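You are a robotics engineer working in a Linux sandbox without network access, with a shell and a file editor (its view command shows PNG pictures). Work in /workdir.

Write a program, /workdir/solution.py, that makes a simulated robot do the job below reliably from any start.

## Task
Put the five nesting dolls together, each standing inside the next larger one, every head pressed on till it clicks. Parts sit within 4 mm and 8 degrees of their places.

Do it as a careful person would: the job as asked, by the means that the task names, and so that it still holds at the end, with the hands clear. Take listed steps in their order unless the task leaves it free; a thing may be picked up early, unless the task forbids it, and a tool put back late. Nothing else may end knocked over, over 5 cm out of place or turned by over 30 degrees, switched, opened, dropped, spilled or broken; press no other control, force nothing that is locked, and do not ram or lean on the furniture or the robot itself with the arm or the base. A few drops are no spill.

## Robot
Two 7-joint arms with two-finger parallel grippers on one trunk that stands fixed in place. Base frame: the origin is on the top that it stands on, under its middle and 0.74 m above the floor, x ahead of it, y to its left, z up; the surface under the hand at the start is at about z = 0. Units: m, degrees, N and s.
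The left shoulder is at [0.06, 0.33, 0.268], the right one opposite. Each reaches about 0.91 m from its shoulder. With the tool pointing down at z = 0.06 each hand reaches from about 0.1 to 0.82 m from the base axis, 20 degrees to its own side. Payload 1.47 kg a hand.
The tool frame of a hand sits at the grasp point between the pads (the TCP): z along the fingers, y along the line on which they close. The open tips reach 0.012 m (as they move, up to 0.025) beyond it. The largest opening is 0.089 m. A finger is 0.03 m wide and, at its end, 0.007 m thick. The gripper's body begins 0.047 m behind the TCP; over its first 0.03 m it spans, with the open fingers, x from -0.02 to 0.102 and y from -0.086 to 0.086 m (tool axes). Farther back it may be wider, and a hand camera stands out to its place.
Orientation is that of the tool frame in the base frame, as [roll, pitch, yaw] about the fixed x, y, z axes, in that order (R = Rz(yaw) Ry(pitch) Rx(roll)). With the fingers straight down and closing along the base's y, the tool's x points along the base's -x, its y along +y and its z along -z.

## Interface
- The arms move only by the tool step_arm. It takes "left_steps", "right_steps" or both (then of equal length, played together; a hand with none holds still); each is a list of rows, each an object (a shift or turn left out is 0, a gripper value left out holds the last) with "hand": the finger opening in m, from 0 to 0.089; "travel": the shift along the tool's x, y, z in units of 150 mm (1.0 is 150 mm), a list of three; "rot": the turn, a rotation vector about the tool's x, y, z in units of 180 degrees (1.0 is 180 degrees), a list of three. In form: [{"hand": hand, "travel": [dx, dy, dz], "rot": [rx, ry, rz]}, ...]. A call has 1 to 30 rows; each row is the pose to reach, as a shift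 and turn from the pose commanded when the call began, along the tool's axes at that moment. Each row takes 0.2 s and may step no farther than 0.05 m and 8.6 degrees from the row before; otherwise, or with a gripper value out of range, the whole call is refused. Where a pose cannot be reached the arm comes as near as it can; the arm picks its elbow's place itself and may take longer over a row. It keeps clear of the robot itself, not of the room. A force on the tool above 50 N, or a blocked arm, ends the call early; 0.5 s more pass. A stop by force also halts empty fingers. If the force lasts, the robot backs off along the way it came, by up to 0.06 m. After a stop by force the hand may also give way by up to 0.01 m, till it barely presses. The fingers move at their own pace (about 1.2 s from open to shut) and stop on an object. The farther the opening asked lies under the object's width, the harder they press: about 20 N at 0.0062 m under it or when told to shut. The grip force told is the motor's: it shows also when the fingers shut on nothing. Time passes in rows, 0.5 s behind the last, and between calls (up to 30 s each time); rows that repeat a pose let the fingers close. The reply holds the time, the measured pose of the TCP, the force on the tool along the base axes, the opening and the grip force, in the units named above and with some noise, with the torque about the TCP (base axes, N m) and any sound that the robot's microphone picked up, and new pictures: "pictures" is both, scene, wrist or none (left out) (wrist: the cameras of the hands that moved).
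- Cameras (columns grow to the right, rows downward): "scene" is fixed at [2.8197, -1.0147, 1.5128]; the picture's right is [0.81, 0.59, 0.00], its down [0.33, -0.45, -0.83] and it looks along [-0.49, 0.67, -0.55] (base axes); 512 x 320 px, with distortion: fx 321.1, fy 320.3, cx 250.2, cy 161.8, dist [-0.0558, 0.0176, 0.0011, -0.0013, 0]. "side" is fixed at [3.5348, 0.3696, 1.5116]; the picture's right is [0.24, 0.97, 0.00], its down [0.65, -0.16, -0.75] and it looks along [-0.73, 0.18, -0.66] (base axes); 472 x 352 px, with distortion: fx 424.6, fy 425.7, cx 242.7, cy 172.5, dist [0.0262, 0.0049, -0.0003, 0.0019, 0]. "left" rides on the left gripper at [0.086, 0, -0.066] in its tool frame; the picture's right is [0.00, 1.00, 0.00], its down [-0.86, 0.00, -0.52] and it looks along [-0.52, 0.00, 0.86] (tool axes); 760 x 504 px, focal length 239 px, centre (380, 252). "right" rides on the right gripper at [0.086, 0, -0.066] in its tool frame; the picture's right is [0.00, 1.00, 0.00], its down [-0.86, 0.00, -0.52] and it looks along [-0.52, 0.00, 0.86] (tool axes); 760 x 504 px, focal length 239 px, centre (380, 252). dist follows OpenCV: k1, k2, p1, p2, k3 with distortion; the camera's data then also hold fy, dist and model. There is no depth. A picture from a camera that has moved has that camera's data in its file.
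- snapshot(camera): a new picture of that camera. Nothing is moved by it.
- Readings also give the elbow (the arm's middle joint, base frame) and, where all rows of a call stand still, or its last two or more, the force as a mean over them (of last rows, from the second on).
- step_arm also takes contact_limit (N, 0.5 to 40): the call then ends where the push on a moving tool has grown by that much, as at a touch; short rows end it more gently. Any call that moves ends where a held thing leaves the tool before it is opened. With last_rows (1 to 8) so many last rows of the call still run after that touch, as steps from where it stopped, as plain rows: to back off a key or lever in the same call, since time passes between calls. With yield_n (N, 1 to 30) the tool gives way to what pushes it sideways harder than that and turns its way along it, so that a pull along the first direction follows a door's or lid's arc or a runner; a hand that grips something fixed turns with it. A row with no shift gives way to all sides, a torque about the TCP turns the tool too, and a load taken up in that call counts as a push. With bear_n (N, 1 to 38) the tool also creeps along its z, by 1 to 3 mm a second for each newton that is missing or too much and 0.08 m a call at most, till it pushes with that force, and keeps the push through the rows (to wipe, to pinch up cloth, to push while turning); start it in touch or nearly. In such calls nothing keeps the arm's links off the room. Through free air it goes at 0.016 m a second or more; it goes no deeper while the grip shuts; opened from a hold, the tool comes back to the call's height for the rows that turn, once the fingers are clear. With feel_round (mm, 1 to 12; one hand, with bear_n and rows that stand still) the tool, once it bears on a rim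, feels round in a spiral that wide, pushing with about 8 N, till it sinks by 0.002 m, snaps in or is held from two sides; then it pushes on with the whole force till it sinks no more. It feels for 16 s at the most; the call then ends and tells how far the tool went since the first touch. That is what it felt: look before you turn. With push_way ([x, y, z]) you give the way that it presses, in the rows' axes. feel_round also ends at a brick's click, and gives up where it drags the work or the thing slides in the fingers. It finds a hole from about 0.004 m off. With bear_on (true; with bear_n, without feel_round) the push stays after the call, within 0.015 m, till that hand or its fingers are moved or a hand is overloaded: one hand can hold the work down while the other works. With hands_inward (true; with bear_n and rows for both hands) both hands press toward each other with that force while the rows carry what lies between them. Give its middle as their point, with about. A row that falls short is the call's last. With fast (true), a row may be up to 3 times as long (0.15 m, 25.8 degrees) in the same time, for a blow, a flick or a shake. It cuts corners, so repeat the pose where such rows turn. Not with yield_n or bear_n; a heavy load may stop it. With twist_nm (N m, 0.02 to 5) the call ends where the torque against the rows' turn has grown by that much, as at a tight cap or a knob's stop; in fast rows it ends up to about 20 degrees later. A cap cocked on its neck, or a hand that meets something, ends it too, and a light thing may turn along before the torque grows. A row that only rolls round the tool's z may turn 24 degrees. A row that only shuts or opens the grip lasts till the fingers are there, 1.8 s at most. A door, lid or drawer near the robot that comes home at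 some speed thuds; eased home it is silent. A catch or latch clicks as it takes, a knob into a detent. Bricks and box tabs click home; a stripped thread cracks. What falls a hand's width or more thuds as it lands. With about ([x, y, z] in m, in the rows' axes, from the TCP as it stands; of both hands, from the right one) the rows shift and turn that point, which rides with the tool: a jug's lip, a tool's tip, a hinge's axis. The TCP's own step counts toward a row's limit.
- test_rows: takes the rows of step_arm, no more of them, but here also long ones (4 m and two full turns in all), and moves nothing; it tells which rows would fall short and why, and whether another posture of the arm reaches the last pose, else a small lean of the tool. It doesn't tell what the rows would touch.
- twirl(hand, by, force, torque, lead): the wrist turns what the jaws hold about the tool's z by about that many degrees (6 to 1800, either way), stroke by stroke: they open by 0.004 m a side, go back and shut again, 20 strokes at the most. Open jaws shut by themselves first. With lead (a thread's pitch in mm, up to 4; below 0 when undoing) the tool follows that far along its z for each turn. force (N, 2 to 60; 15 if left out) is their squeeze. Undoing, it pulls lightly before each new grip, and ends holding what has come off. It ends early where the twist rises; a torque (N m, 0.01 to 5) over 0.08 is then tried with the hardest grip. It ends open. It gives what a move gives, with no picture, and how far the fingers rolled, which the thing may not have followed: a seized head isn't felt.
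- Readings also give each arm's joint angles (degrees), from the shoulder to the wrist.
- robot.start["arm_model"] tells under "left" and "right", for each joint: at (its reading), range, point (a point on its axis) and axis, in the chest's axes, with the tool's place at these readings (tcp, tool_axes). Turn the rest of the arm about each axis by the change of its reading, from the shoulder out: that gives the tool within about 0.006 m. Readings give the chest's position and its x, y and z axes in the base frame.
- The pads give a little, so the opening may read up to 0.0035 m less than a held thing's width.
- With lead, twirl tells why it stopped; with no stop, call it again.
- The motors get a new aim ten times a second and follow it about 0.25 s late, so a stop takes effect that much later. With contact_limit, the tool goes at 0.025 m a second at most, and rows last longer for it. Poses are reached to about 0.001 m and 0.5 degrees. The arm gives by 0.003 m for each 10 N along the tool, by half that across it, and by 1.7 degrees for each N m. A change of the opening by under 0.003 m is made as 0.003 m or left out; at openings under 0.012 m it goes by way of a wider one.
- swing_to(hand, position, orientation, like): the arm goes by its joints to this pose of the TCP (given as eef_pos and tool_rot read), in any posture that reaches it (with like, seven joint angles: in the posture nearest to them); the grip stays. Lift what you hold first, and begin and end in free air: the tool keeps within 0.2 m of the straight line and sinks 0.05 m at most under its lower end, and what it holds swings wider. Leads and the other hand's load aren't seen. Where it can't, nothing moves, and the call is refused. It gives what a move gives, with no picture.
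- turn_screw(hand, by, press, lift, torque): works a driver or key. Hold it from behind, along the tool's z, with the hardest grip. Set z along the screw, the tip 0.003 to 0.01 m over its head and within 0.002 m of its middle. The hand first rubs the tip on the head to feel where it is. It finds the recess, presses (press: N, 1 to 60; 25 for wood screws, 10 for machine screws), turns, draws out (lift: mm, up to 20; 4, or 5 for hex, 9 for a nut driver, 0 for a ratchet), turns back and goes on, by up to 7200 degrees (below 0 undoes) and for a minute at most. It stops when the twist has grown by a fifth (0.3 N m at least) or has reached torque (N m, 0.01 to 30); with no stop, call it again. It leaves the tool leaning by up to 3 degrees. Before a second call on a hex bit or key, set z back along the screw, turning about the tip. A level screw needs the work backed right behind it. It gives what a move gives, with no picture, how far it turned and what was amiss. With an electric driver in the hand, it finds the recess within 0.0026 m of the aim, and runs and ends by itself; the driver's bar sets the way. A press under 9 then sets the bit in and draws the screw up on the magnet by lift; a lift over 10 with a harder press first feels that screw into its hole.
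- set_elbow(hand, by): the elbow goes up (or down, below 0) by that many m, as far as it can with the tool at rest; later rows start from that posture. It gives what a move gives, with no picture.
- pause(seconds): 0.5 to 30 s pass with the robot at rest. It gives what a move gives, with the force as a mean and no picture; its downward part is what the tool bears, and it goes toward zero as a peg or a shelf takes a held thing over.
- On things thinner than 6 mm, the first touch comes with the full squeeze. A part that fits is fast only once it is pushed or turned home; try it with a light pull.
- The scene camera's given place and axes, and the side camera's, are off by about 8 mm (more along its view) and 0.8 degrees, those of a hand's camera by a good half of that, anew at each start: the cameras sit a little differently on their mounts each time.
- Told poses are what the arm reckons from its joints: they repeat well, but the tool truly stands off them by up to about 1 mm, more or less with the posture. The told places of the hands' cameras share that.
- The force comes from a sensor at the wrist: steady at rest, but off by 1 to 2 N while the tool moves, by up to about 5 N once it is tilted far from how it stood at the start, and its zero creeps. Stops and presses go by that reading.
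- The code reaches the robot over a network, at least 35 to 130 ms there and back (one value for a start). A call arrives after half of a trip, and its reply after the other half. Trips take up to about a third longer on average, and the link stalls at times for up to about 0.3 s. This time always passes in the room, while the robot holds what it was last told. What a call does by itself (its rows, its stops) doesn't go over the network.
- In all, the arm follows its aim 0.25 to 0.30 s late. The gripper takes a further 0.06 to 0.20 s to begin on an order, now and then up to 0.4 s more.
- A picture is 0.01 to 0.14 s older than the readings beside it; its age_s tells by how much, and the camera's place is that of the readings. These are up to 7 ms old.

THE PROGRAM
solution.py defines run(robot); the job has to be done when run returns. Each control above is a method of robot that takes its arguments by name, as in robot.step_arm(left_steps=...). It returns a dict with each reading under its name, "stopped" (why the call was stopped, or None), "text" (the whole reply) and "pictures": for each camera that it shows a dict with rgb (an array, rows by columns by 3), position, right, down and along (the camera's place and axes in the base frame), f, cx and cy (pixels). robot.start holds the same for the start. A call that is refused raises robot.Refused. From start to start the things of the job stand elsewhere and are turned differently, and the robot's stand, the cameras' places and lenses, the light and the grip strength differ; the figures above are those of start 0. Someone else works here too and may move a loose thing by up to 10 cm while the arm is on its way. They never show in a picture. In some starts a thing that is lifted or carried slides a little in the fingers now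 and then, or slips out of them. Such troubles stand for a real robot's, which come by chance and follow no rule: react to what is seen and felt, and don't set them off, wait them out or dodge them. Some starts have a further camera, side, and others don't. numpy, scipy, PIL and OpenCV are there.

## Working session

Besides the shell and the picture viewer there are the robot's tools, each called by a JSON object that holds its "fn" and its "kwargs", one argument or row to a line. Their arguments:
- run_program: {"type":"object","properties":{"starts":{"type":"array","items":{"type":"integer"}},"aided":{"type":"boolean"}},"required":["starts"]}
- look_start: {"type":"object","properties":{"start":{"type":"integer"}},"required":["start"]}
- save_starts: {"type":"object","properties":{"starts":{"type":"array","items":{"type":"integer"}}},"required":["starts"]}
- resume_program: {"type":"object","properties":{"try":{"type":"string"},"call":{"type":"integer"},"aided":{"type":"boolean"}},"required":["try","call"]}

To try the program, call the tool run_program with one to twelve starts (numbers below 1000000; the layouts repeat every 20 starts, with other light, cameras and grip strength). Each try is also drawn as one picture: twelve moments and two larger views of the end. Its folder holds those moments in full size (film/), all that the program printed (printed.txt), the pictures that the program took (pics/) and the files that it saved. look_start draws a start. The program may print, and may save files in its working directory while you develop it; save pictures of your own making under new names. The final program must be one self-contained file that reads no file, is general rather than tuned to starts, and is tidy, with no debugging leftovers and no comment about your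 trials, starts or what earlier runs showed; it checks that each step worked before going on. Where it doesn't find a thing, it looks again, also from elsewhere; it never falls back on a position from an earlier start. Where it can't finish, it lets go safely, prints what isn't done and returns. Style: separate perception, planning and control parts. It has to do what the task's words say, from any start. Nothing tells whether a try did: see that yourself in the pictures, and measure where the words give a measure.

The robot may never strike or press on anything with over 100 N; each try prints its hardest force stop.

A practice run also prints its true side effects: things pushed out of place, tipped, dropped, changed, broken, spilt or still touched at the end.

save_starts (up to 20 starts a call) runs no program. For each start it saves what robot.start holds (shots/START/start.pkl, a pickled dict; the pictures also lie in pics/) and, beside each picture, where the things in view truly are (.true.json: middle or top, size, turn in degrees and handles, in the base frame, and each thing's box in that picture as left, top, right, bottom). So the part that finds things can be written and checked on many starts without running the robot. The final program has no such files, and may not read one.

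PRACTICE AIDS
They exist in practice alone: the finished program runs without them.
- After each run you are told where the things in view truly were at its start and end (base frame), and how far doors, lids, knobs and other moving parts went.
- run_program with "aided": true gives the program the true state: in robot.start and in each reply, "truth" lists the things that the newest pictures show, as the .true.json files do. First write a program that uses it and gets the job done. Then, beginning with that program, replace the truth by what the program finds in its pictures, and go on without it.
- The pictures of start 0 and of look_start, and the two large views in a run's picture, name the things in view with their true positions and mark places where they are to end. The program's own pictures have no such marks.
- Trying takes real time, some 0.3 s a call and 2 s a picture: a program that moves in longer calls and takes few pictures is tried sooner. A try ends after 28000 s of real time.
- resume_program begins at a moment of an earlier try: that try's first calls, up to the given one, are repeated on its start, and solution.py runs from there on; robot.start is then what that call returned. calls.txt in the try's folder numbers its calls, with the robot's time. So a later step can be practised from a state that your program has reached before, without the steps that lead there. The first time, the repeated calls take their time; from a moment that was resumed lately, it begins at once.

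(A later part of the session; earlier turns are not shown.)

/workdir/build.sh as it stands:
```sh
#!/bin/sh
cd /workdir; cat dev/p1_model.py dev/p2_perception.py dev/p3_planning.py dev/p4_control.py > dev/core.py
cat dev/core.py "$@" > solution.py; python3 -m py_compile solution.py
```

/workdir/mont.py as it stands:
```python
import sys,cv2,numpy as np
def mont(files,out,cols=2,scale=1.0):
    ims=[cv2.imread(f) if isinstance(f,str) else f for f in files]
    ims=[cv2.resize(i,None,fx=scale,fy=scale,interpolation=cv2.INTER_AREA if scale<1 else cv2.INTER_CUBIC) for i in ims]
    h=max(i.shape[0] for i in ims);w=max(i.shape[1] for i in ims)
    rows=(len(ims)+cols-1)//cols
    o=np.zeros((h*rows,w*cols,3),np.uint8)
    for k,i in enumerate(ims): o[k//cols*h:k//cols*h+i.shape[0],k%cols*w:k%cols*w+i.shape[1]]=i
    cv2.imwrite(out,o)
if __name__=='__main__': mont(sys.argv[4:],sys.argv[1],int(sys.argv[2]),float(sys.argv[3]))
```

{"fn": "run_program", "kwargs": {
  "starts": [219249,73,80,84,70,7],
  "aided": true
}}

```text
start 219249: the program ran to its end; ended at 736 s after 511 calls; force stops 0; side effects: none; picture: runs/029_start219249/film.png
truly, at the start (base frame, m): red doll skirt middle [0.499, 0.036, 0.036], turned 158.0 degrees; blue doll skirt middle [0.194, -0.067, 0.029], turned 45.0 degrees; green doll skirt middle [0.677, 0.194, 0.017], turned -31.0 degrees; yellow doll skirt middle [0.379, -0.048, 0.02], turned 3.0 degrees; orange baby doll middle [0.343, -0.081, 0.022], turned 97.0 degrees; yellow doll head middle [0.407, -0.129, 0.011], turned 30.0 degrees; green doll head middle [0.203, -0.168, 0.024], turned 145.0 degrees; blue doll head middle [0.431, 0.086, 0.034], turned 62.0 degrees; red doll head middle [0.549, 0.13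, 0.043], turned 145.0 degrees; brown work board middle [0.378, 0.032, 0.004], turned 45.0 degrees
truly, at the end (base frame, m): red doll skirt middle [0.5, 0.035, 0.036], turned 158.0 degrees; blue doll skirt middle [0.5, 0.036, 0.033], turned 90.0 degrees; green doll skirt middle [0.5, 0.035, 0.032], turned -47.0 degrees; yellow doll skirt middle [0.5, 0.037, 0.032], turned 22.0 degrees; orange baby doll middle [0.5, 0.037, 0.038], turned 96.0 degrees; yellow doll head middle [0.5, 0.037, 0.053], turned -103.0 degrees; green doll head middle [0.5, 0.035, 0.064], turned -167.0 degrees; blue doll head middle [0.5, 0.036, 0.078], turned 61.0 degrees; red doll head middle [0.5, 0.035, 0.095], turned 143.0 degrees; brown work board middle [0.378, 0.032, 0.004], turned 45.0 degrees
Looking again: the orange doll slipped out of the fingers.
Looking again: the yellow head slipped out of the fingers.
Looking again: the yellow doll slipped out of the fingers.
Looking again: the blue head slipped out of the fingers.
Looking again: the red head slipped out of the fingers.
All five dolls are nested and every head has clicked on.

start 73: the program ran to its end; ended at 800 s after 547 calls; force stops 0; side effects: none; picture: runs/029_start73/film.png
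truly, at the start (base frame, m): red doll skirt middle [0.403, -0.092, 0.036], turned 171.0 degrees; blue doll skirt middle [0.491, -0.301, 0.029], turned 135.0 degrees; green doll skirt middle [0.285, 0.15, 0.021], turned -10.0 degrees; yellow doll skirt middle [0.549, -0.161, 0.02], turned 23.0 degrees; orange baby doll middle [0.477, -0.143, 0.022], turned -136.0 degrees; yellow doll head middle [0.44, -0.207, 0.021], turned -128.0 degrees; green doll head middle [0.553, -0.252, 0.027], turned -29.0 degrees; blue doll head middle [0.373, 0.049, 0.034], turned -60.0 degrees; red doll head middle [0.249, 0.035, 0.043], turned 107.0 degrees; brown work board middle [0.392, -0.117, 0.004], turned 135.0 degrees
truly, at the end (base frame, m): red doll skirt middle [0.403, -0.092, 0.036], turned 171.0 degrees; blue doll skirt middle [0.404, -0.092, 0.033], turned 165.0 degrees; green doll skirt middle [0.404, -0.093, 0.032], turned -47.0 degrees; yellow doll skirt middle [0.405, -0.092, 0.032], turned 42.0 degrees; orange baby doll middle [0.405, -0.091, 0.038], turned -130.0 degrees; yellow doll head middle [0.405, -0.092, 0.053], turned -132.0 degrees; green doll head middle [0.404, -0.093, 0.064], turned -88.0 degrees; blue doll head middle [0.404, -0.092, 0.078], turned -74.0 degrees; red doll head middle [0.403, -0.092, 0.095], turned 74.0 degrees; brown work board middle [0.392, -0.117, 0.004], turned 135.0 degrees
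Looking again: the orange doll slipped out of the fingers.
Looking again: the yellow head slipped out of the fingers.
Looking again: the yellow doll slipped out of the fingers.
Looking again: the green head slipped out of the fingers.
Looking again: the green head slipped out of the fingers.
Looking again: the blue head slipped out of the fingers.
Looking again: the red head slipped out of the fingers.
Looking again: the arm was stopped on its way.
All five dolls are nested and every head has clicked on.

start 80: the program ran to its end; ended at 1080 s after 652 calls; force stops 0; side effects: none; picture: runs/029_start80/film.png
truly, at the start (base frame, m): red doll skirt middle [0.424, -0.115, 0.036], turned -128.0 degrees; blue doll skirt middle [0.515, -0.23, 0.029], turned 115.0 degrees; green doll skirt middle [0.17, 0.17, 0.017], turned -95.0 degrees; yellow doll skirt middle [0.466, 0.003, 0.014], turned 140.0 degrees; orange baby doll middle [0.323, 0.084, 0.022], turned 115.0 degrees; yellow doll head middle [0.363, -0.079, 0.021], turned 29.0 degrees; green doll head middle [0.55, -0.129, 0.027], turned 40.0 degrees; blue doll head middle [0.27, -0.007, 0.034], turned -84.0 degrees; red doll head middle [0.109, 0.052, 0.04], turned -61.0 degrees; brown work board middle [0.357, -0.081, 0.004], turned 135.0 degrees
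truly, at the end (base frame, m): red doll skirt middle [0.424, -0.115, 0.036], turned -128.0 degrees; blue doll skirt middle [0.515, -0.23, 0.029], turned 115.0 degrees; green doll skirt middle [0.17, 0.17, 0.017], turned -95.0 degrees; yellow doll skirt middle [0.341, -0.066, 0.02], turned 135.0 degrees; orange baby doll middle [0.339, -0.066, 0.026], turned 74.0 degrees; yellow doll head middle [0.439, 0.008, 0.011], turned -40.0 degrees; green doll head middle [0.55, -0.129, 0.027], turned 40.0 degrees; blue doll head middle [0.27, -0.007, 0.034], turned -84.0 degrees; red doll head middle [0.108, 0.052, 0.04], turned -61.0 degrees; brown work board middle [0.357, -0.081, 0.004], turned 135.0 degrees
Looking again: the orange doll slipped out of the fingers.
Looking again: the yellow head slipped out of the fingers.
Looking again: the yellow head can't be grasped where it is.
Looking again: the yellow head can't be grasped where it is.
Looking again: the yellow head can't be grasped where it is.
Looking again: the yellow head can't be grasped where it is.
Looking again: the yellow head can't be grasped where it is.
Looking again: the yellow head can't be grasped where it is.
Looking again: the yellow head can't be grasped where it is.
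Looking again: the yellow head can't be grasped where it is.
Looking again: the yellow head can't be grasped where it is.
Looking again: the yellow head can't be grasped where it is.
Looking again: the yellow head can't be grasped where it is.
Not done: the yellow doll isn't filled and closed, the green doll isn't filled and closed, the blue doll isn't filled and closed, the red doll isn't filled and closed.

start 84: the program ran to its end; ended at 672 s after 448 calls; force stops 0; side effects: none; picture: runs/029_start84/film.png
truly, at the start (base frame, m): red doll skirt middle [0.321, 0.013, 0.036], turned 79.0 degrees; blue doll skirt middle [0.491, -0.301, 0.029], turned 135.0 degrees; green doll skirt middle [0.348, 0.216, 0.017], turned 155.0 degrees; yellow doll skirt middle [0.467, -0.146, 0.02], turned -77.0 degrees; orange baby doll middle [0.383, -0.045, 0.022], turned 169.0 degrees; yellow doll head middle [0.594, -0.28, 0.019], turned 22.0 degrees; green doll head middle [0.592, -0.151, 0.026], turned 133.0 degrees; blue doll head middle [0.279, -0.074, 0.034], turned 145.0 degrees; red doll head middle [0.119, 0.006, 0.036], turned 145.0 degrees; brown work board middle [0.392, -0.117, 0.004], turned 135.0 degrees
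truly, at the end (base frame, m): red doll skirt middle [0.321, 0.013, 0.036], turned 79.0 degrees; blue doll skirt middle [0.321, 0.013, 0.033], turned -166.0 degrees; green doll skirt middle [0.322, 0.013, 0.032], turned 154.0 degrees; yellow doll skirt middle [0.321, 0.013, 0.032], turned -51.0 degrees; orange baby doll middle [0.32, 0.012, 0.038], turned -173.0 degrees; yellow doll head middle [0.321, 0.013, 0.053], turned -80.0 degrees; green doll head middle [0.322, 0.013, 0.064], turned 165.0 degrees; blue doll head middle [0.321, 0.013, 0.078], turned 167.0 degrees; red doll head middle [0.321, 0.013, 0.095], turned -165.0 degrees; brown work board middle [0.392, -0.117, 0.004], turned 135.0 degrees
Looking again: the yellow head slipped out of the fingers.
Looking again: the yellow doll slipped out of the fingers.
Looking again: the blue head slipped out of the fingers.
Looking again: the red head slipped out of the fingers.
Looking again: the arm was stopped on its way.
All five dolls are nested and every head has clicked on.

start 70: the program ran to its end; ended at 685 s after 462 calls; force stops 0; side effects: none; picture: runs/029_start70/film.png
truly, at the start (base frame, m): red doll skirt middle [0.352, 0.004, 0.036], turned 27.0 degrees; blue doll skirt middle [0.226, -0.088, 0.029], turned 106.0 degrees; green doll skirt middle [0.575, 0.245, 0.017], turned 168.0 degrees; yellow doll skirt middle [0.339, -0.136, 0.02], turned 107.0 degrees; orange baby doll middle [0.37, -0.098, 0.022], turned -63.0 degrees; yellow doll head middle [0.485, -0.028, 0.019], turned -127.0 degrees; green doll head middle [0.294, -0.057, 0.027], turned 134.0 degrees; blue doll head middle [0.429, 0.115, 0.034], turned 65.0 degrees; red doll head middle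 [0.667, 0.085, 0.036], turned -153.0 degrees; brown work board middle [0.378, 0.032, 0.004], turned 45.0 degrees
truly, at the end (base frame, m): red doll skirt middle [0.353, 0.004, 0.036], turned 27.0 degrees; blue doll skirt middle [0.354, 0.004, 0.033], turned 138.0 degrees; green doll skirt middle [0.355, 0.005, 0.032], turned 142.0 degrees; yellow doll skirt middle [0.356, 0.006, 0.032], turned 127.0 degrees; orange baby doll middle [0.356, 0.007, 0.038], turned -55.0 degrees; yellow doll head middle [0.356, 0.006, 0.053], turned -124.0 degrees; green doll head middle [0.355, 0.005, 0.064], turned 141.0 degrees; blue doll head middle [0.354, 0.004, 0.078], turned 52.0 degrees; red doll head middle [0.353, 0.004, 0.095], turned -175.0 degrees; brown work board middle [0.378, 0.032, 0.004], turned 45.0 degrees
Looking again: the orange doll slipped out of the fingers.
Looking again: the yellow head slipped out of the fingers.
Looking again: the green head slipped out of the fingers.
Looking again: the green doll slipped out of the fingers.
Looking again: the blue head slipped out of the fingers.
Looking again: the blue doll slipped out of the fingers.
Looking again: the red head slipped out of the fingers.
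All five dolls are nested and every head has clicked on.

start 7: the program ran to its end; ended at 886 s after 615 calls; force stops 1, the hardest at 50 N; side effects: none; picture: runs/029_start7/film.png
truly, at the start (base frame, m): red doll skirt middle [0.316, 0.049, 0.036], turned -17.0 degrees; blue doll skirt middle [0.395, -0.15, 0.029], turned 32.0 degrees; green doll skirt middle [0.202, 0.224, 0.024], turned -100.0 degrees; yellow doll skirt middle [0.261, -0.004, 0.02], turned -156.0 degrees; orange baby doll middle [0.302, 0.174, 0.009], turned 138.0 degrees; yellow doll head middle [0.439, -0.033, 0.021], turned -133.0 degrees; green doll head middle [0.339, -0.096, 0.027], turned 10.0 degrees; blue doll head middle [0.198, 0.076, 0.034], turned 67.0 degrees; red doll head middle [0.06, 0.191, 0.036], turned -126.0 degrees; brown work board middle [0.286, -0.011, 0.004], turned 135.0 degrees
truly, at the end (base frame, m): red doll skirt middle [0.317, 0.049, 0.036], turned -16.0 degrees; blue doll skirt middle [0.317, 0.049, 0.033], turned 67.0 degrees; green doll skirt middle [0.318, 0.048, 0.032], turned -110.0 degrees; yellow doll skirt middle [0.319, 0.047, 0.032], turned -160.0 degrees; orange baby doll middle [0.319, 0.047, 0.038], turned -50.0 degrees; yellow doll head middle [0.319, 0.047, 0.053], turned -76.0 degrees; green doll head middle [0.318, 0.048, 0.064], turned 21.0 degrees; blue doll head middle [0.317, 0.049, 0.078], turned 45.0 degrees; red doll head middle [0.317, 0.049, 0.095], turned 145.0 degrees; brown work board middle [0.286, -0.011, 0.004], turned 135.0 degrees
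Looking again: the orange doll slipped out of the fingers.
Looking again: the yellow head slipped out of the fingers.
Looking again: the yellow doll slipped out of the fingers.
Looking again: the green head slipped out of the fingers.
Looking again: the blue head slipped out of the fingers.
Looking again: the red head slipped out of the fingers.
Looking again: the arm was stopped on its way.
Looking again: the red head slipped out of the fingers.
All five dolls are nested and every head has clicked on.
```

```bash
cd /workdir && ./build.sh && ./lg 029_start80 | head -150
```

```text
#0 use right
#12 find_all -> missing []#0 board <[360.7 -74.4 7. ] h134 l0>
#30 survey []#4
#30 find_all -> missing []#0 board <[357.9 -80.3 7. ] h135 l0>
#30 use right
#30 inspect yellow skirt
#36 find_one -> yellow skirt[464.7 2.7 13.2] t82.3 (err[-1.3 -0.3 -0.8] T82)
#36 relocate yellow skirt
#36 use right
#36 inspect yellow skirt
#38 pick yellow skirt[464.7 2.7 13.2] t82.3 (err[-1.3 -0.3 -0.8] T82) grip(p45 foot[-8.4 0. 29.3]) <[473.5 10.7 29.8] h42 l37>
#45 put_down []#25
#49 check_load -> grip(p45 foot[-8. -0.3 29.2]) yellow skirt[406.6 -14.9 33.4] t8.0 (err[-0.4 0.1 0.4] T8)
#51 t97.1 [0.3948, -0.0191, 0.0373] F [-0.2, -0.5, -0.4] w 0.0277 22.8 stopped in row 6 (right hand): the force on the tool changed by as much as was asked; the [] [108, 31, -53, 153, 8, -19, 41]
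#51 release
#53 use right
#56 inspect yellow skirt
#62 find_one -> yellow skirt[405.4 -16.6 19.4] t0.0 (err[-0.6 0.4 -0.6] T0)
#64 inspect orange doll
#70 find_one -> orange doll[322.5 84.1 22.3] t0.0 (err[-0.5 0.1 0.3] T0)
#71 pick orange doll[322.5 84.1 22.3] t0.0 (err[-0.5 0.1 0.3] T0) grip(p0 foot[0. 0. 44.8]) <[322.5 84.1 52.2] h60 l0>
#78 stand_in yellow skirt
#82 check_load -> grip(p0 foot[0.1 -0. 45.2]) orange doll[405.3 -17. 59.3] t0.2 (err[0.3 -0. 0.3] T1)
#82 check_skirt -> yellow skirt[405.4 -16.7 19.4] t0.0 (err[-0.6 0.3 -0.6] T0)
#84 check_load -> grip(p0 foot[0.1 -0. 45.3]) orange doll[405.3 -16.9 50.5] t0.2 (err[-0.7 0.1 0.5] T1)
#84 check_skirt -> yellow skirt[405.2 -16.9 19.4] t0.0 (err[-0.8 0.1 -0.6] T0)
INJECT drop [0.4074, -0.0137, 0.0806]
!! Looking again: the orange doll slipped out of the fingers.
#89 recover
#94 survey
#103 find_all -> missing []#0 board <[358.4 -79.9 7. ] h135 l0>
 orange doll[402.7 -17.6 26.4] t10.8 (err[-2.3 0.4 0.4] T0)
#103 use right
#103 inspect yellow skirt
#109 find_one -> yellow skirt[405.4 -16.6 19.3] t0.0 (err[-0.6 0.4 -0.7] T0)
#109 find_one -> orange doll[404.3 -16.8 26.2] t5.4 (err[-0.7 1.2 0.2] T0)
#111 inspect yellow head
#117 find_one -> yellow head[362.8 -78.8 21.1] t0.0 (err[-0.2 0.2 0.1] T0)
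#118 pick yellow head[362.8 -78.8 21.1] t0.0 (err[-0.2 0.2 0.1] T0) grip(p0 foot[0. 0. 37.7]) <[362.8 -78.8 44.9] h-0 l0>
#125 press_on yellow skirt
#129 check_load -> grip(p0 foot[0.3 -0. 37.5]) yellow head[405.5 -16.4 66.8] t0.4 (err[-0.5 -0.4 -0.2] T0)
#129 check_skirt -> yellow skirt[405.3 -16.6 19.3] t0.0 (err[-0.7 0.4 -0.7] T0)
INJECT drop [0.4077, -0.0214, 0.0907]
!! Looking again: the yellow head slipped out of the fingers.
#133 recover
#138 survey
#147 find_all -> missing []#0 board <[358.5 -80.1 7. ] h135 l0>
 orange doll[403.1 -17.7 26.9] t11.8 (err[-1.9 0.3 0.9] T0)
#147 use right
#147 inspect yellow skirt
#153 find_one -> yellow skirt[405.4 -16.6 19.6] t0.0 (err[-0.6 0.4 -0.4] T0)
#153 find_one -> orange doll[403.8 -17.3 26.4] t1.8 (err[-1.2 0.7 0.4] T0)
#155 inspect yellow head
#161 find_one -> yellow head[438.6 8.3 11.2] t109.0 (err[-0.4 0.3 0.2] T108)
#161 relocate yellow head
#161 use right
#161 inspect yellow head
#161 use left
#185 survey None
#195 find_all -> missing []#0 board <[357. -82.4 7. ] h135 l0>
#195 inspect yellow head
#201 find_one -> yellow head[438.7 8.6 11. ] t108.0 (err[-0.3 0.6 -0. ] T108)
#201 use right
#207 inspect yellow skirt
#213 find_one -> yellow skirt[405.7 -16.6 19.5] t0.0 (err[-0.3 0.4 -0.5] T0)
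#215 pick yellow skirt[405.7 -16.6 19.5] t0.0 (err[-0.3 0.4 -0.5] T0) grip(p0 foot[0. 0. 34.5]) <[405.7 -16.6 41.3] h60 l0>
#222 put_down []#20
#226 check_load -> grip(p0 foot[0. -0.1 34.3]) yellow skirt[340.2 -66.1 31.4] t0.3 (err[0.2 -0.1 -0.6] T1)
#228 t368.4 [0.3413, -0.0661, 0.0413] F [0.3, 0.2, 0.4] w 0.0289 22.8 stopped in row 6 (right hand): the force on the tool changed by as much as was asked; the [] [40, 5, 2, 146, 0, 28, -2]
#228 release
#230 use right
#230 inspect yellow skirt
#236 find_one -> yellow skirt[340.8 -65.9 19.5] t0.0 (err[-0.2 0.1 -0.5] T0)
#236 find_one -> orange doll[339.5 -66.2 26.6] t3.8 (err[0.5 -0.2 0.6] T0)
#238 inspect yellow head
#244 find_one -> yellow head[438.5 8.2 11. ] t108.6 (err[-0.5 0.2 0. ] T108)
#244 relocate yellow head
#244 use right
#244 inspect yellow head
#244 use left
#250 inspect yellow head
#256 find_one -> yellow head[438.6 8.9 10.4] t107.7 (err[-0.4 0.9 -0.6] T108)
!! Looking again: the yellow head can't be grasped where it is.
#256 recover
#260 survey
#269 find_all -> missing []#0 board <[356.7 -82.4 7. ] h135 l0>
 orange doll[341.1 -64.2 26.4] t8.8 (err[2.1 1.8 0.4] T0)
#269 use left
#269 inspect yellow skirt
#275 find_one -> yellow skirt[341.1 -65.3 19.6] t0.0 (err[0.1 0.7 -0.4] T0)
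#275 find_one -> orange doll[341.2 -63.9 26.7] t8.6 (err[2.2 2.1 0.7] T0)
#277 inspect yellow head
#283 find_one -> yellow head[438.6 8.6 11. ] t108.5 (err[-0.4 0.6 -0. ] T108)
#283 relocate yellow head
#283 use left
#283 inspect yellow head
#283 use right
#289 inspect yellow head
#295 find_one -> yellow head[438.5 8.2 11.1] t108.5 (err[-0.5 0.2 0.1] T108)
!! Looking again: the yellow head can't be grasped where it is.
#295 recover
#300 survey
#309 find_all -> missing []#0 board <[358.4 -80.1 7. ] h135 l0>
 orange doll[338.2 -65.5 26.1] t8.2 (err[-0.8 0.5 0.1] T0)
#309 use right
#309 inspect yellow skirt
#315 find_one -> yellow skirt[340.9 -66. 19.5] t0.0 (err[-0.1 -0. -0.5] T0)
#315 find_one -> orange doll[340.4 -66.6 26.2] t11.4 (err[1.4 -0.6 0.2] T0)
#317 inspect yellow head
#323 find_one -> yellow head[438.6 8.2 10.7] t108.3 (err[-0.4 0.2 -0.3] T108)
#323 relocate yellow head
#323 use right
#323 inspect yellow head
#323 use left
#329 inspect yellow head
#335 find_one -> yellow head[438.8 8.5 10.8] t108.7 (err[-0.2 0.5 -0.2] T108)
!! Looking again: the yellow head can't be grasped where it is.
#335 recover
#339 survey
#348 find_all -> missing []#0 board <[356.9 -82.5 7. ] h135 l0>
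 orange doll[340.8 -64.8 26.9] t8.2 (err[1.8 1.2 0.9] T0)
#348 use left
#348 inspect yellow skirt
#354 find_one -> yellow skirt[341.8 -66. 19.2] t0.0 (err[0.8 -0. -0.8] T0)
#354 find_one -> orange doll[342.1 -64.8 26. ] t8.1 (err[3.1 1.2 -0. ] T0)
#356 inspect yellow head
#363 find_one -> yellow head[438.5 8.8 10.7] t108.1 (err[-0.5 0.8 -0.3] T108)
#363 relocate yellow head
#363 use left
#363 inspect yellow head
#363 use right
#369 inspect yellow head
#375 find_one -> yellow head[438.6 8.1 11.2] t108.6 (err[-0.4 0.1 0.2] T108)
!! Looking again: the yellow head can't be grasped where it is.
#375 recover
#379 survey
#388 find_all -> missing []#0 board <[358.4 -80.2 7. ] h135 l0>
 orange doll[338.5 -65.5 26.4] t8.4 (err[-0.5 0.5 0.4] T0)
#388 use right
#388 inspect yellow skirt
#394 find_one -> yellow skirt[340.9 -65.9 19.5] t0.0 (err[-0.1 0.1 -0.5] T0)
#394 find_one -> orange doll[338.9 -65.1 26.2] t0.3 (err[-0.1 0.9 0.2] T0)
#396 inspect yellow head
#402 find_one -> yellow head[438.6 8.2 10.9] t108.8 (err[-0.4 0.2 -0.1] T108)
#402 relocate yellow head
#402 use right
#402 inspect yellow head
#402 use left
#408 inspect yellow head
#414 find_one -> yellow head[438.5 8.8 10.3] t107.7 (err[-0.5 0.8 -0.7] T108)Exception ignored on flushing sys.stdout:
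BrokenPipeError: [Errno 32] Broken pipe
```

```bash
cd /workdir && grep -n -i "force\|50 N" runs/029_start7/log.txt | cut -c1-260 | head; grep -n "INJECT\|!!" runs/029_start7/log.txt; cat dev/p3_planning.py
```

```text
106:#207      t317.9 [0.2608, -0.0018, 0.0652] F [0.1, -0.5, 1.6] w 0.0205 27.4 stopped in row 19 (right hand): the force on the tool changed by as much as was asked; the ['heard: snap'] [52, 1, 5, 146, 0, 32, -75]
174:#346      t512.3 [0.2439, 0.1526, 0.0799] F [0.1, 0.0, 1.7] w 0.0268 27.6 stopped in row 19 (right hand): the force on the tool changed by as much as was asked; the ['heard: snap'] [60, 20, 9, 116, -4, 43, -63]
213:#441      t645.7 [0.396, -0.1486, 0.0968] F [0.1, -0.3, 1.0] w 0.0343 28.1 stopped in row 11 (right hand): the force on the tool changed by as much as was asked; the ['heard: snap'] [37, -3, -9, 145, -2, 38, 0]
239:#504      t728.9 [0.17, 0.102, 0.0639] F [0.0, -0.4, 0.3] w 0.0425 27.5 stopped in row 5 (right hand): the force on the tool changed by as much as was asked; the  [] [57, 6, 17, 146, 8, 12, -23]
252:#531      t761.4 [0.178, 0.108, 0.1028] F [-1.0, -0.1, 2.3] w 0.0 22.3 stopped in row 1 (right hand): the force on the tool passed its limit at 50 N (the reading [] [54, 7, 21, 131, -4, 41, 4]
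283:#604      t870.8 [0.3183, 0.0494, 0.1181] F [-0.3, -0.8, 1.4] w 0.042 27.0 stopped in row 13 (right hand): the force on the tool changed by as much as was asked; the ['heard: snap'] [50, 6, 5, 128, -1, 44, 71]
44:INJECT drop [0.262, -0.0025, 0.091]
45:!! Looking again: the orange doll slipped out of the fingers.
83:INJECT drop [0.2651, -0.0051, 0.0748]
84:!! Looking again: the yellow head slipped out of the fingers.
129:INJECT drop [0.2441, 0.1491, 0.1029]
130:!! Looking again: the yellow doll slipped out of the fingers.
153:INJECT drop [0.2486, 0.15, 0.0877]
154:!! Looking again: the green head slipped out of the fingers.
198:INJECT drop [0.3939, -0.1518, 0.1427]
199:!! Looking again: the blue head slipped out of the fingers.
250:!! Looking again: the red head slipped out of the fingers.
253:!! Looking again: the arm was stopped on its way.
270:INJECT drop [0.3146, 0.0512, 0.1726]
271:!! Looking again: the red head slipped out of the fingers.
287:!! All five dolls are nested and every head has clicked on.
# ======================================================================================
# Planning
# ======================================================================================

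MAX_LEAN, MAX_TWIST = 68, 150   # degrees: of the tool from straight down, of the wrist from its middle
WRIST_SPAN = (0.13, 0.715)      # level distance from the shoulder
EASY_SPAN = (0.22, 0.68)
FINGER_PLAY = 0.007             # between each open finger and the piece
GROUND_CLEARANCE, MIN_CLEARANCE, AMPLE_CLEARANCE = 0.001, 0.003, 0.015
# A piece that is let go at this tilt, or this far over the ground, still comes to stand by itself.
RIGHTING_TILT, MAX_FALL = {"doll": 14, "skirt": 20, "head": 30}, 0.005


@dataclass(frozen=True, eq=False)
class Grip:
    """How a piece sits between the pads: its pose in the tool frame, where it is held and its width there."""
    load: Piece
    share: float
    width: float
    cost: float = 0.0

    @property
    def opening(self):
        return min(self.width + 2 * FINGER_PLAY, MAX_OPENING)

    def upward(self, tilt):
        """The upward direction in the tool frame when the load has that tilt and the tool leans least."""
        return turn((0, 1 if self.load.axis[0] > 0 else -1, 0), tilt) @ self.load.axis

    def stance(self, tilt):
        """With the load on flat ground at that tilt: the tool's lean and the hand's height over the ground."""
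        up = self.upward(tilt)
        ground = self.load.middle @ up - self.load.shape.rest_height(tilt)
        return angle_between(up, -UP), np.min(hand_points(self.width) @ up) - ground

    def pinches_shoulder(self):
        """Whether the pads, meant for the dome, would meet the wider part below it first."""
        load = self.load
        points = Pose(load.foot, frames_along(load.axis)).to_world(load.shape.mesh[0].reshape(-1, 3))
        x, y, z = points.T
        between_pads = (np.abs(x) < PAD_HALF_WIDTH) & (z < tip_reach(self.width))
        return np.any(between_pads & (np.abs(y) > self.width / 2 + 0.0007))


def make_grip(shape, share, pitch, depth, aside, cost=0.0):
    """A grip at that share of the height: `depth` inside the tips, `aside` from the pads' middle."""
    width = 2 * shape.radius_at(shape.z_at(share))
    axis = turn((0, 1, 0), pitch) @ -UP
    contact = np.array([aside, 0, tip_reach(width) - depth])
    return Grip(standing(shape, contact - axis * shape.z_at(share), axis), share, width, cost)


def straight_grip(shape):
    """The grip along a piece's axis: round the belly of a skirt, else round the dome."""
    if shape.kind == "skirt":
        return make_grip(shape, BELLY, 0, 0.008, 0)
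    return make_grip(shape, DOME, 0, max((DOME - NECK) * shape.full_height, 0.0035), 0)


@functools.lru_cache(maxsize=None)
def slanted_grips(shape):
    """Grips across a piece's axis, for turning it over; one list for each pitch."""
    share, lists = DOME if shape.kind == "head" else BELLY, []
    for pitch in (*range(-160, -10, 5), *range(15, 165, 5)):
        grips = []
        for depth, aside in itertools.product((0.012, 0.008, 0.006, 0.0045, 0.0035), np.linspace(-0.0105, 0.0105, 11)):
            cost = 0.003 / depth + 0.002 / (PAD_HALF_WIDTH - abs(aside))
            grips.append(make_grip(shape, share, pitch, depth, aside, cost))
        lists.append([grip for grip in grips if share == BELLY or not grip.pinches_shoulder()])
    return lists


def turnings(piece):
    """Ways to stand a piece up, or else to lay it down elsewhere: (grip, tilt at the end), best first."""
    shape, rated = piece.shape, []
    ends = [(share * RIGHTING_TILT[shape.kind], 0.6 * share ** 2) for share in (0, 0.4, 0.7, 1)]
    if piece.tilt > 45:
        ends.append((shape.lying_tilt + 25 * (piece.tilt > 135), 10))
    for grips in slanted_grips(shape):
        stances = [(grip, *grip.stance(piece.tilt)) for grip in grips]
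        for tilt, doubt in ends:
            options = []
            for grip, lean, height in stances:
                if lean < MAX_LEAN and height > GROUND_CLEARANCE:
                    last_lean, last_height = grip.stance(tilt)
                    fall = max(0, GROUND_CLEARANCE - last_height)
                    if last_lean < MAX_LEAN and fall < MAX_FALL:
                        cost = grip.cost + doubt + 0.6 * fall / MAX_FALL + 0.0004 / height
                        options.append((cost + (lean / 80) ** 3 + (last_lean / 80) ** 3, grip, tilt))
            rated += sorted(options, key=lambda option: option[0])[:9:4]
    return [(grip, tilt) for _, grip, tilt in sorted(rated, key=lambda option: option[0])]


def tool_poses(load, piece, count=24):
    """The tool poses, all round the piece's axis, at which the load coincides with the piece."""
    across = unit(np.cross(UP, piece.axis)) if 5 < piece.tilt < 175 else unit(np.cross(piece.axis, level(0)))
    closing = unit(np.array([0, 1, 0]) - load.axis[1] * load.axis)
    first = (np.stack([across, piece.axis, np.cross(across, piece.axis)], 1)
             @ np.stack([closing, load.axis, np.cross(closing, load.axis)]))
    turns = (turn(piece.axis, spin) @ first for spin in np.arange(count) * 360 / count)
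    return [Pose(piece.middle - axes @ load.middle, axes) for axes in turns]


def aligned(pose, load, goal):
    """The pose nearest to the given one that brings the load's foot to the goal's, upright."""
    axis = pose.axes @ load.axis
    axes = turn_onto(axis, goal.axis) @ pose.axes if angle_between(axis, goal.axis) > 3 else pose.axes
    return Pose(goal.foot - axes @ load.foot, axes)


def backed_off(pose, grip):
    """The pose drawn back along the fingers until they are clear of the piece."""
    return pose.shifted(-pose.axes[:, 2] * (tip_reach(grip.opening) - grip.load.surface()[:, 2].min() + 0.008))


class Planner:
    """Poses and ways for one arm among the given pieces."""

    CELL = 0.004

    def __init__(self, shoulder, shoulders, board, pieces, favoured_twist=0):
        self.shoulder, self.shoulders, self.board, self.pieces = shoulder, shoulders, board, pieces
        self.favoured_twist = favoured_twist
        # The robot's own upright parts: (x, y), radius, lowest and highest z.
        self.pillars = [((0, 0), 0.055, 0, 0.045), ((0.03, 0), 0.04, 0.06, 0.12), ((0, 0), 0.03, 0, 1)]
        for base in shoulders:
            self.pillars += [(base[:2], 0.065, 0, 0.19), (base[:2], 0.085, 0.19, 0.34)]

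    # ----- single poses

    def twist(self, pose):
        return wrap(heading_of(pose) - bearing(wrist_of(pose) - self.shoulder))

    def strain(self, pose):
        """How awkward a pose is for the arm; infinite where it is out of the question."""
        span = np.linalg.norm((wrist_of(pose) - self.shoulder)[:2])
        lean, twist = np.linalg.norm(lean_of(pose)), abs(self.twist(pose))
        if lean > MAX_LEAN or twist > MAX_TWIST or not WRIST_SPAN[0] < span < WRIST_SPAN[1]:
            return np.inf
        crowding = max(0, 0.14 - self.pillar_gap(wrist_of(pose)[None]))
        return (0.5 * (twist / MAX_TWIST) ** 2 + 0.5 * (lean / MAX_LEAN) ** 2 + 10 * crowding
                + 10 * max(0, EASY_SPAN[0] - span, span - EASY_SPAN[1]))

    def pillar_gap(self, points):
        return min(np.max([np.linalg.norm(points[:, :2] - at, axis=1) - radius,
                           low - points[:, 2], points[:, 2] - high], 0).min()
                   for at, radius, low, high in self.pillars)

    def piece_gap(self, points):
        return min((piece.gap_to(points).min() for piece in self.pieces), default=1.0)

    def ground_gap(self, points):
        return np.min(points[:, 2] - BOARD_TOP * (board_depth(self.board, points) > -0.003))

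    def cost(self, pose, grip):
        """Strain plus the lack of room round the hand; infinite where it would touch anything."""
        strain = max(self.strain(pose), self.strain(pose.shifted(-0.04 * pose.axes[:, 2])))
        if strain == np.inf:
            return strain
        hand = pose.to_world(hand_points(grip.opening))
        points = np.vstack([hand, pose.to_world(WRIST_POINTS)])
        # A piece that was measured a little under the ground shows where the ground is.
        ground = np.clip(self.ground_gap(pose.to_world(grip.load.surface())), -0.002, 0)
        if self.ground_gap(np.vstack([points, pose.to_world(hand_points(grip.width))])) < ground + GROUND_CLEARANCE / 2:
            return np.inf
        clearance = min(self.piece_gap(points), (self.pillar_gap(hand) + 0.004) / 2)
        return np.inf if clearance < MIN_CLEARANCE else strain + 2 * max(0, 1 - clearance / AMPLE_CLEARANCE) ** 2

    def poses_for(self, grip, piece):
        """The possible tool poses that have the piece in that grip, as (cost, pose), best first."""
        rated = [(self.cost(pose, grip) - self.twist(pose) * self.favoured_twist / MAX_TWIST ** 2, pose)
                 for pose in tool_poses(grip.load, piece) if piece.tilt < 45 or abs(pose.axes[2, 1]) < 0.3]
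        return sorted((entry for entry in rated if entry[0] < np.inf), key=lambda entry: entry[0])

    # ----- setting down

    def stands_firm(self, skirt):
        """Whether the skirt stands flat, clear of the board's edge, so that it can be pressed on."""
        return (skirt.tilt < 5 and skirt.lowest < BOARD_TOP + 0.004
                and abs(board_depth(self.board, skirt.foot)) > 0.8 * skirt.shape.radius)

    def free_spots(self, shape, near, room):
        """Places on the board for the shape, with about that much room round them, best first."""
        limits = BOARD_SIZE / 2 - shape.radius - 0.3 * room
        grid = itertools.product(np.linspace(-limits[0], limits[0], 41), np.linspace(-limits[1], limits[1], 15), [0])
        spots = self.board.to_world(np.array(list(grid)))
        gaps = np.full(len(spots), 1.0)
        for piece in self.pieces:
            distances = np.linalg.norm(spots[:, None, :2] - piece.surface()[:, :2], axis=2)
            gaps = np.minimum(gaps, distances.min(1) - shape.radius)
        costs = np.linalg.norm((spots - near)[:, :2], axis=1) + 5 * np.maximum(0, room - gaps)
        costs += 5 * np.maximum(0, 0.2 - np.linalg.norm(spots[:, :2], axis=1))
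        for shoulder in self.shoulders:
            costs += 5 * np.maximum(0, 0.25 - np.linalg.norm((spots - shoulder)[:, :2], axis=1))
        chosen = []
        for index in np.argsort(costs):
            if gaps[index] > 0.012 and all(np.linalg.norm(spots[index] - spot) > 0.03 for spot in chosen):
                chosen.append(spots[index])
        return chosen[:8]

    def placements(self, grip, spots, tilt=0):
        """Ways to set the load down at one of the spots, as (cost, pose, goal), best first.

        What is laid on its side is laid across the arm's reach, where it is easiest to stand up later.
        """
        shape, found = grip.load.shape, []
        height = shape.rest_height(tilt) + max(0, GROUND_CLEARANCE - grip.stance(tilt)[1])
        for rank, spot in enumerate(spots):
            for heading in range(0, 360, 15):
                axes = tool_down(heading) @ turn_onto(grip.upward(tilt), -UP)
                pose = Pose(spot + UP * height - axes @ grip.load.middle, axes)
                goal = grip.load.carried_by(pose)
                cost = self.cost(pose, grip) + 0.2 * rank
                if tilt > 45:
                    cost += 3 * abs(goal.axis @ level(bearing(spot - self.shoulder)))
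                if cost < np.inf and self.piece_gap(goal.surface()) > 0.008:
                    found.append((cost, pose, goal))
            if len(found) > 16:
                break
        return sorted(found, key=lambda entry: entry[0])

    def relocations(self, piece, near):
        """Ways to stand the piece on a free spot, or else to turn it nearer to that.

        Yields (grip, grasp poses, placements), the most direct first.
        """
        grip = straight_grip(piece.shape)
        yield grip, self.poses_for(grip, piece), self.placements(grip, self.free_spots(piece.shape, near, 0.025))
        spots = self.free_spots(piece.shape, near, 0.05)
        for grip, tilt in turnings(piece):
            poses = self.poses_for(grip, piece)
            if poses:
                yield grip, poses, self.placements(grip, spots, tilt)

    def is_hemmed_in(self, piece):
        """Whether it is only the other pieces that keep the hand from this one."""
        def can_grasp(planner):
            return any(planner.poses_for(grip, piece) for grip in grips)

        if self.poses_for(straight_grip(piece.shape), piece):
            return False
        grips = [straight_grip(piece.shape)] + [grip for grip, _ in turnings(piece)]
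        return not can_grasp(self) and can_grasp(Planner(self.shoulder, self.shoulders, self.board, []))

    # ----- looking

    def survey_poses(self):
        """Groups of poses that show the table: along the board first, then farther round it."""
        along, across = self.board.axes[:, 0], self.board.axes[:, 1]
        across = across * np.sign(across @ (self.board.at - self.shoulder))
        groups = (((0, 0.05, 0), (0.16, 0.04, 0), (-0.16, 0.04, 0)),
                  ((-0.28, 0.04, 0), (-0.14, 0.15, 0), (0.14, 0.15, 0), (0.28, 0.04, 0)),
                  ((0.16, -0.08, 90), (0.16, -0.08, -90), (-0.16, -0.08, -90), (-0.16, -0.08, 90)))
        for group in groups:
            yield [self.drawn_in(Pose(self.board.at + a * along + b * across + 0.22 * UP,
                                      tool_down(bearing(across) + twist))) for a, b, twist in group]

    def home(self, height):
        heading = bearing(self.board.at - self.shoulder)
        return Pose(self.shoulder * (1, 1, 0) + 0.37 * level(heading) + height * UP, tool_down(heading))

    def drawn_in(self, pose):
        """The pose, shifted toward the arm's easy range as far as it has to be."""
        for share in np.linspace(0, 1, 21):
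            drawn = pose.shifted(share * (self.home(pose.at[2]).at - pose.at))
            if self.strain(drawn) < 0.45:
                break
        return drawn

    def calibration_poses(self):
        """Poses over the pieces with the wrist turned and leaned various ways."""
        middle = self.drawn_in(Pose(np.median([piece.middle for piece in self.pieces], 0) * (1, 1, 0) + 0.13 * UP,
                                    self.home(0).axes)).at
        heading = bearing(middle - self.shoulder)
        leans = ((-110, (0, 0, 0)), (0, (0, 25, 0)), (0, (25, 0, 0)), (0, (0, -25, 0)), (0, (-25, 0, 0)),
                 (110, (0, 0, 0)))
        return [self.raised(Pose(middle, tool_down(heading + twist) @ turn(lean, 1)), hand_points(MAX_OPENING), 0.03)
                for twist, lean in leans]

    def inspection_poses(self, piece, heading, body):
        """Poses that show the piece from close by, the handiest first."""
        rated = []
        shifts = ((0, 0), (-0.07, 0.06), (-0.07, -0.06), (0.07, 0), (0, 0.07), (0, -0.07), (0.13, 0))
        for twist, (rank, shift) in itertools.product(range(-180, 180, 30), enumerate(shifts)):
            axes = tool_down(heading + twist)
            pose = Pose(piece.middle * (1, 1, 0) + axes[:, :2] @ shift + (piece.highest + 0.045) * UP, axes)
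            pose = self.raised(pose, body, 0.015)
            if self.strain(pose) < 1.2 and self.pillar_gap(pose.to_world(body)) > 0.02:
                rated.append((self.strain(pose) + abs(twist) / 60 + 0.15 * rank, pose))
        return [pose for _, pose in sorted(rated, key=lambda entry: entry[0])]

    # ----- ways

    def relief(self):
        """A map of how high things stand, widened a little."""
        heights = np.full(np.ceil((WORK_AREA[1] - WORK_AREA[0]) / self.CELL).astype(int), BOARD_TOP)
        for piece in self.pieces:
            points = piece.surface()
            np.maximum.at(heights, self._cells(points, heights.shape), points[:, 2] + 0.001)
        return cv2.dilate(heights, cv2.getStructuringElement(cv2.MORPH_ELLIPSE, (7, 7)))

    def _cells(self, points, limits):
        cells = ((points[..., :2] - WORK_AREA[0]) / self.CELL).astype(int)
        return tuple(np.clip(cells[..., i], 0, limits[i] - 1) for i in (0, 1))

    def rise_needed(self, points):
        """How far each set of points has to rise to be over everything."""
        return np.max(self.relief[self._cells(points, self.relief.shape)] - points[..., 2], -1)

    def raised(self, pose, body, margin):
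        return pose.shifted(UP * max(0, self.rise_needed(pose.to_world(body)) + margin))

    def _turns(self, start, end, shares):
        """Tool axes from one pose to another, the way round that the wrist can turn."""
        first, last = (bearing(wrist_of(pose) - self.shoulder) + self.twist(pose) for pose in (start, end))
        leans = np.outer(1 - shares, lean_of(start)) + np.outer(shares, lean_of(end))
        return np.array([turn(lean, 1) @ tool_down(first + share * (last - first))
                         for lean, share in zip(leans, shares)])

    def routes(self, start, end, body, load=None):
        """Ways between two poses, best first: straight up, over everything, straight down.

        A load is kept over the board and away from open skirts, where a fall does least harm,
        and just high enough to clear everything should it slide in the fingers.
        """
        margin = 0.008 + MAX_SLIDE * load.shape.full_height if load else 0.025
        shares = np.linspace(0, 1, 41)
        axes = self._turns(start, end, shares)
        turned = body @ axes.transpose(0, 2, 1)
        line = np.outer(1 - shares, start.at) + np.outer(shares, end.at)
        aside = np.cross(UP, level(bearing(end.at - start.at)))
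        rated = []
        for first, second in itertools.product((0, 0.04, -0.04, 0.08, -0.08, 0.13, -0.13), repeat=2):
            places = line + np.outer(np.interp(shares, (0, 0.25, 0.75, 1), (0, first, second, 0)), aside)
            rise = self.rise_needed(turned + places[:, None]) + margin
            heights = places[:, 2] + (rise if load else np.maximum(rise, 0))
            places[:, 2] = ndimage.grey_closing(ndimage.maximum_filter1d(heights, 5), 9)
            risk = self._risk(places, places + axes @ load.middle if load else None)
            length = np.linalg.norm(np.gradient(places, axis=0), axis=1)
            rated.append((np.sum(length * risk) + places[:, 2].max(), places))
        for _, places in sorted(rated, key=lambda entry: entry[0]):
            yield [Pose(*pair) for pair in zip(places, axes)] + [end]

    def _risk(self, places, loads):
        """The cost of a metre of way at each of the places."""
        risk = 1 + 200 * np.maximum(0, 0.15 - np.linalg.norm(places[:, :2], axis=1))
        for shoulder in self.shoulders:
            risk += 200 * np.maximum(0, 0.2 - np.linalg.norm((places - shoulder)[:, :2], axis=1))
        risk += 200 * np.maximum(0, np.linalg.norm((places - self.shoulder)[:, :2], axis=1) - EASY_SPAN[1])
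        if loads is not None:
            risk += 40 * loads[:, 2] + 40 * np.clip(0.02 - board_depth(self.board, loads), 0, 0.1)
            for piece in self.pieces:
                if piece.shape.kind == "skirt":
                    risk += 10 * (np.linalg.norm((loads - piece.middle)[:, :2], axis=1) < piece.shape.radius + 0.015)
        return risk
```

```bash
cd /workdir && sed -n 222,262p runs/029_start7/log.txt | cut -c1-330; sed -n 524,536p runs/029_start7/calls.txt | cut -c1-400; grep -n "BOARD_SIZE\|BOARD_TOP" dev/p1_model.py; cat dev/rp.py | head -40
```

```text
#468    check_load -> grip(p0 foot[ 0.   0.3 88.4]) blue doll[316.   49.6 122.9] t0.3 (err[-0.   0.7  1.6] T0)
#468    check_skirt -> red skirt[316.2  49.1  36.5] t0.0 (err[0.2 0.1 0.5] T0)
#470    check_load -> grip(p0 foot[ 0.   0.6 88.4]) blue doll[316.1  48.5 116. ] t0.7 (err[-0.1  0.5  1.7] T0)
#470    check_skirt -> red skirt[316.   49.   36.5] t0.0 (err[0.  0.  0.5] T0)
#473 release
#475 use right
#475 inspect red skirt
#481    find_one -> red skirt[316.4  48.9  36.4] t0.0 (err[ 0.4 -0.1  0.4] T0)
#481    find_one -> blue doll[316.1  48.3  59.3] t2.4 (err[-0.1  0.1  1. ] T0)
#483 inspect red head
#489    find_one -> red head[ 60.4 191.4  37. ] t0.0 (err[0.4 0.4 1. ] T0)
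#489 relocate red head
#489 use right
#489 inspect red head
#491 pick red head[ 60.4 191.4  37. ] t0.0 (err[0.4 0.4 1. ] T0) grip(p15 foot[-11.5   0.   54.5]) <[ 63.  189.9  56.9] h150 l15>
#498 put_down []#19
#502    check_load -> grip(p15 foot[-10.7   0.1  53.8]) red head[170.7 106.5  56.7] t0.4 (err[-0.3  0.5  1.7] T1)
#504      t728.9 [0.17, 0.102, 0.0639] F [0.0, -0.4, 0.3] w 0.0425 27.5 stopped in row 5 (right hand): the force on the tool changed by as much as was asked; the  [] [57, 6, 17, 146, 8, 12, -23]
#504 release
#506 use right
#506 inspect red skirt
#512    find_one -> red skirt[316.2  49.4  36.5] t0.0 (err[0.2 0.4 0.5] T0)
#512    find_one -> blue doll[316.2  49.1  58.9] t1.2 (err[-0.2 -0.2  0.6] T0)
#514 inspect red head
#520    find_one -> red head[170.4 105.9  43.4] t0.0 (err[ 0.4 -0.1  0.4] T0)
#521 pick red head[170.4 105.9  43.4] t0.0 (err[ 0.4 -0.1  0.4] T0) grip(p0 foot[ 0.   0.  56.3]) <[170.4 105.9  64.1] h75 l0>
#527 press_on red skirt
#530      t760.6 [0.178, 0.1082, 0.1019] F [6.5, -3.9, 20.5] w 0.0196 19.2 stopped in row 5 (right hand): the held thing left the tool; the commanded pose is now the [] [54, 7, 21, 131, -4, 40, 4]
!! Looking again: the red head slipped out of the fingers.
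#530 recover
#531      t761.4 [0.178, 0.108, 0.1028] F [-1.0, -0.1, 2.3] w 0.0 22.3 stopped in row 1 (right hand): the force on the tool passed its limit at 50 N (the reading [] [54, 7, 21, 131, -4, 41, 4]
!! Looking again: the arm was stopped on its way.
#531 recover
#536 survey
#545    find_all -> missing []#0 board <[286.2  -9.1   7. ] h135 l0>
        red skirt[315.9  49.2  35.6] t0.0 (err[-0.1  0.2 -0.4] T0)
        red head[184.9 107.4  42.8] t0.0 (err[-1.1  0.4 -0.2] T0)
        blue doll[316.3  50.1  58.3] t1.8 (err[-0.1  0.6 -0.1] T0)
#545 use right
#545 inspect red skirt
#551    find_one -> red skirt[316.2  49.6  36.3] t0.0 (err[0.2 0.6 0.3] T0)
524 752.8 s step_arm
525 753.6 s step_arm
526 756.9 s step_arm
527 758.8 s step_arm
528 759.0 s test_rows
529 759.1 s test_rows
530 760.6 s step_arm
531 761.4 s step_arm
532 762.6 s step_arm
533 765.0 s step_arm
534 765.2 s test_rows
535 768.0 s step_arm
536 769.0 s swing_to
37:BOARD_SIZE, BOARD_TOP = np.array([0.5, 0.22]), 0.007
259:    return np.min(BOARD_SIZE / 2 - np.abs(board.to_local(points)[..., :2]), -1)
267:    floating = np.where(at_edge, np.abs(lowest - BOARD_TOP / 2) - BOARD_TOP / 2,
268:                        np.abs(lowest - BOARD_TOP * (depths > 0)))
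"""Offline replay helpers."""
import sys, pickle, glob, os, cv2, numpy as np
sys.path.insert(0,'/workdir/dev'); sys.path.insert(0,'/workdir')
from core import *
from mont import mont
np.set_printoptions(precision=1, suppress=True, linewidth=200)
class M:
    def __init__(s,p): s.pose=Pose(*p)
def up(t): return Piece(SHAPES[t[0]],t[1],t[2])
class Run:
    def __init__(s,name):
        s.dir='/workdir/runs/'+name
        s.log=pickle.load(open(s.dir+'/log.pkl','rb'))
        s.files=sorted([f for f in glob.glob(s.dir+'/pics/*.png') if not os.path.basename(f).startswith('000')],key=lambda f:int(os.path.basename(f).split('_')[0]))
        s.ns=[e['n'] for e in s.log]
    def idx(s,n): return max(i for i,m in enumerate(s.ns) if m<=n)
    def rgb(s,i): return cv2.imread(s.files[i])[...,::-1].copy()
    def view(s,i):
        e=s.log[i];h=e['h'];r=e['r']
        tool=Pose(np.array(r[h+'_eef_pos']),Rotation.from_euler('xyz',r[h+'_tool_rot'],degrees=True).as_matrix())
        last=[x for x in s.log if x['h']==h][-1]
        v=View(dict(e['pic'],rgb=s.rgb(i)),M(last['mount']),tool,r[h+'_width']); v.rgb=s.rgb(i); return v
    def world(s,i):
        e=s.log[i]; w=World(Pose(*e['board'])); w.closed=e['closed']; w.filled=w.closed+1; w.record(*map(up,e["pieces"])); return w
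    def grip(s,i):
        g=s.log[i]['grip']; return g and Grip(up(g[0]),BELLY if g[1]>1.8*RADII[g[0][0][0]] else DOME,g[1])
    def truth(s,i): return {t['name']:t for t in s.log[i]['r'].get('truth') or []}
def draw(v,pieces,around=None,half=60,z=5):
    im=v.rgb[...,::-1].copy()
    if around is None: x0=y0=0
    else:
        c=v.project(around).astype(int); x0=int(np.clip(c[0]-half,0,760-2*half)); y0=int(np.clip(c[1]-half,0,504-2*half)); im=im[y0:y0+2*half,x0:x0+2*half]
    im=cv2.resize(im,None,fx=z,fy=z,interpolation=cv2.INTER_CUBIC)
    for p in pieces:
        pts,_,_=model_edges(p,v.camera.at)
        pts=pts[~hidden(pts,v.camera.at,[p])]
        for q in v.project(pts): cv2.circle(im,tuple(((q-(x0,y0)+0.5)*z).astype(int).tolist()),1,(255,0,255),-1)
    return im
def f(p): return p and f'{p.shape.name}{p.middle*1e3} t{p.tilt:.1f}'
def drawe(v,p,half=50,z=5,others=(),reach=2):
```

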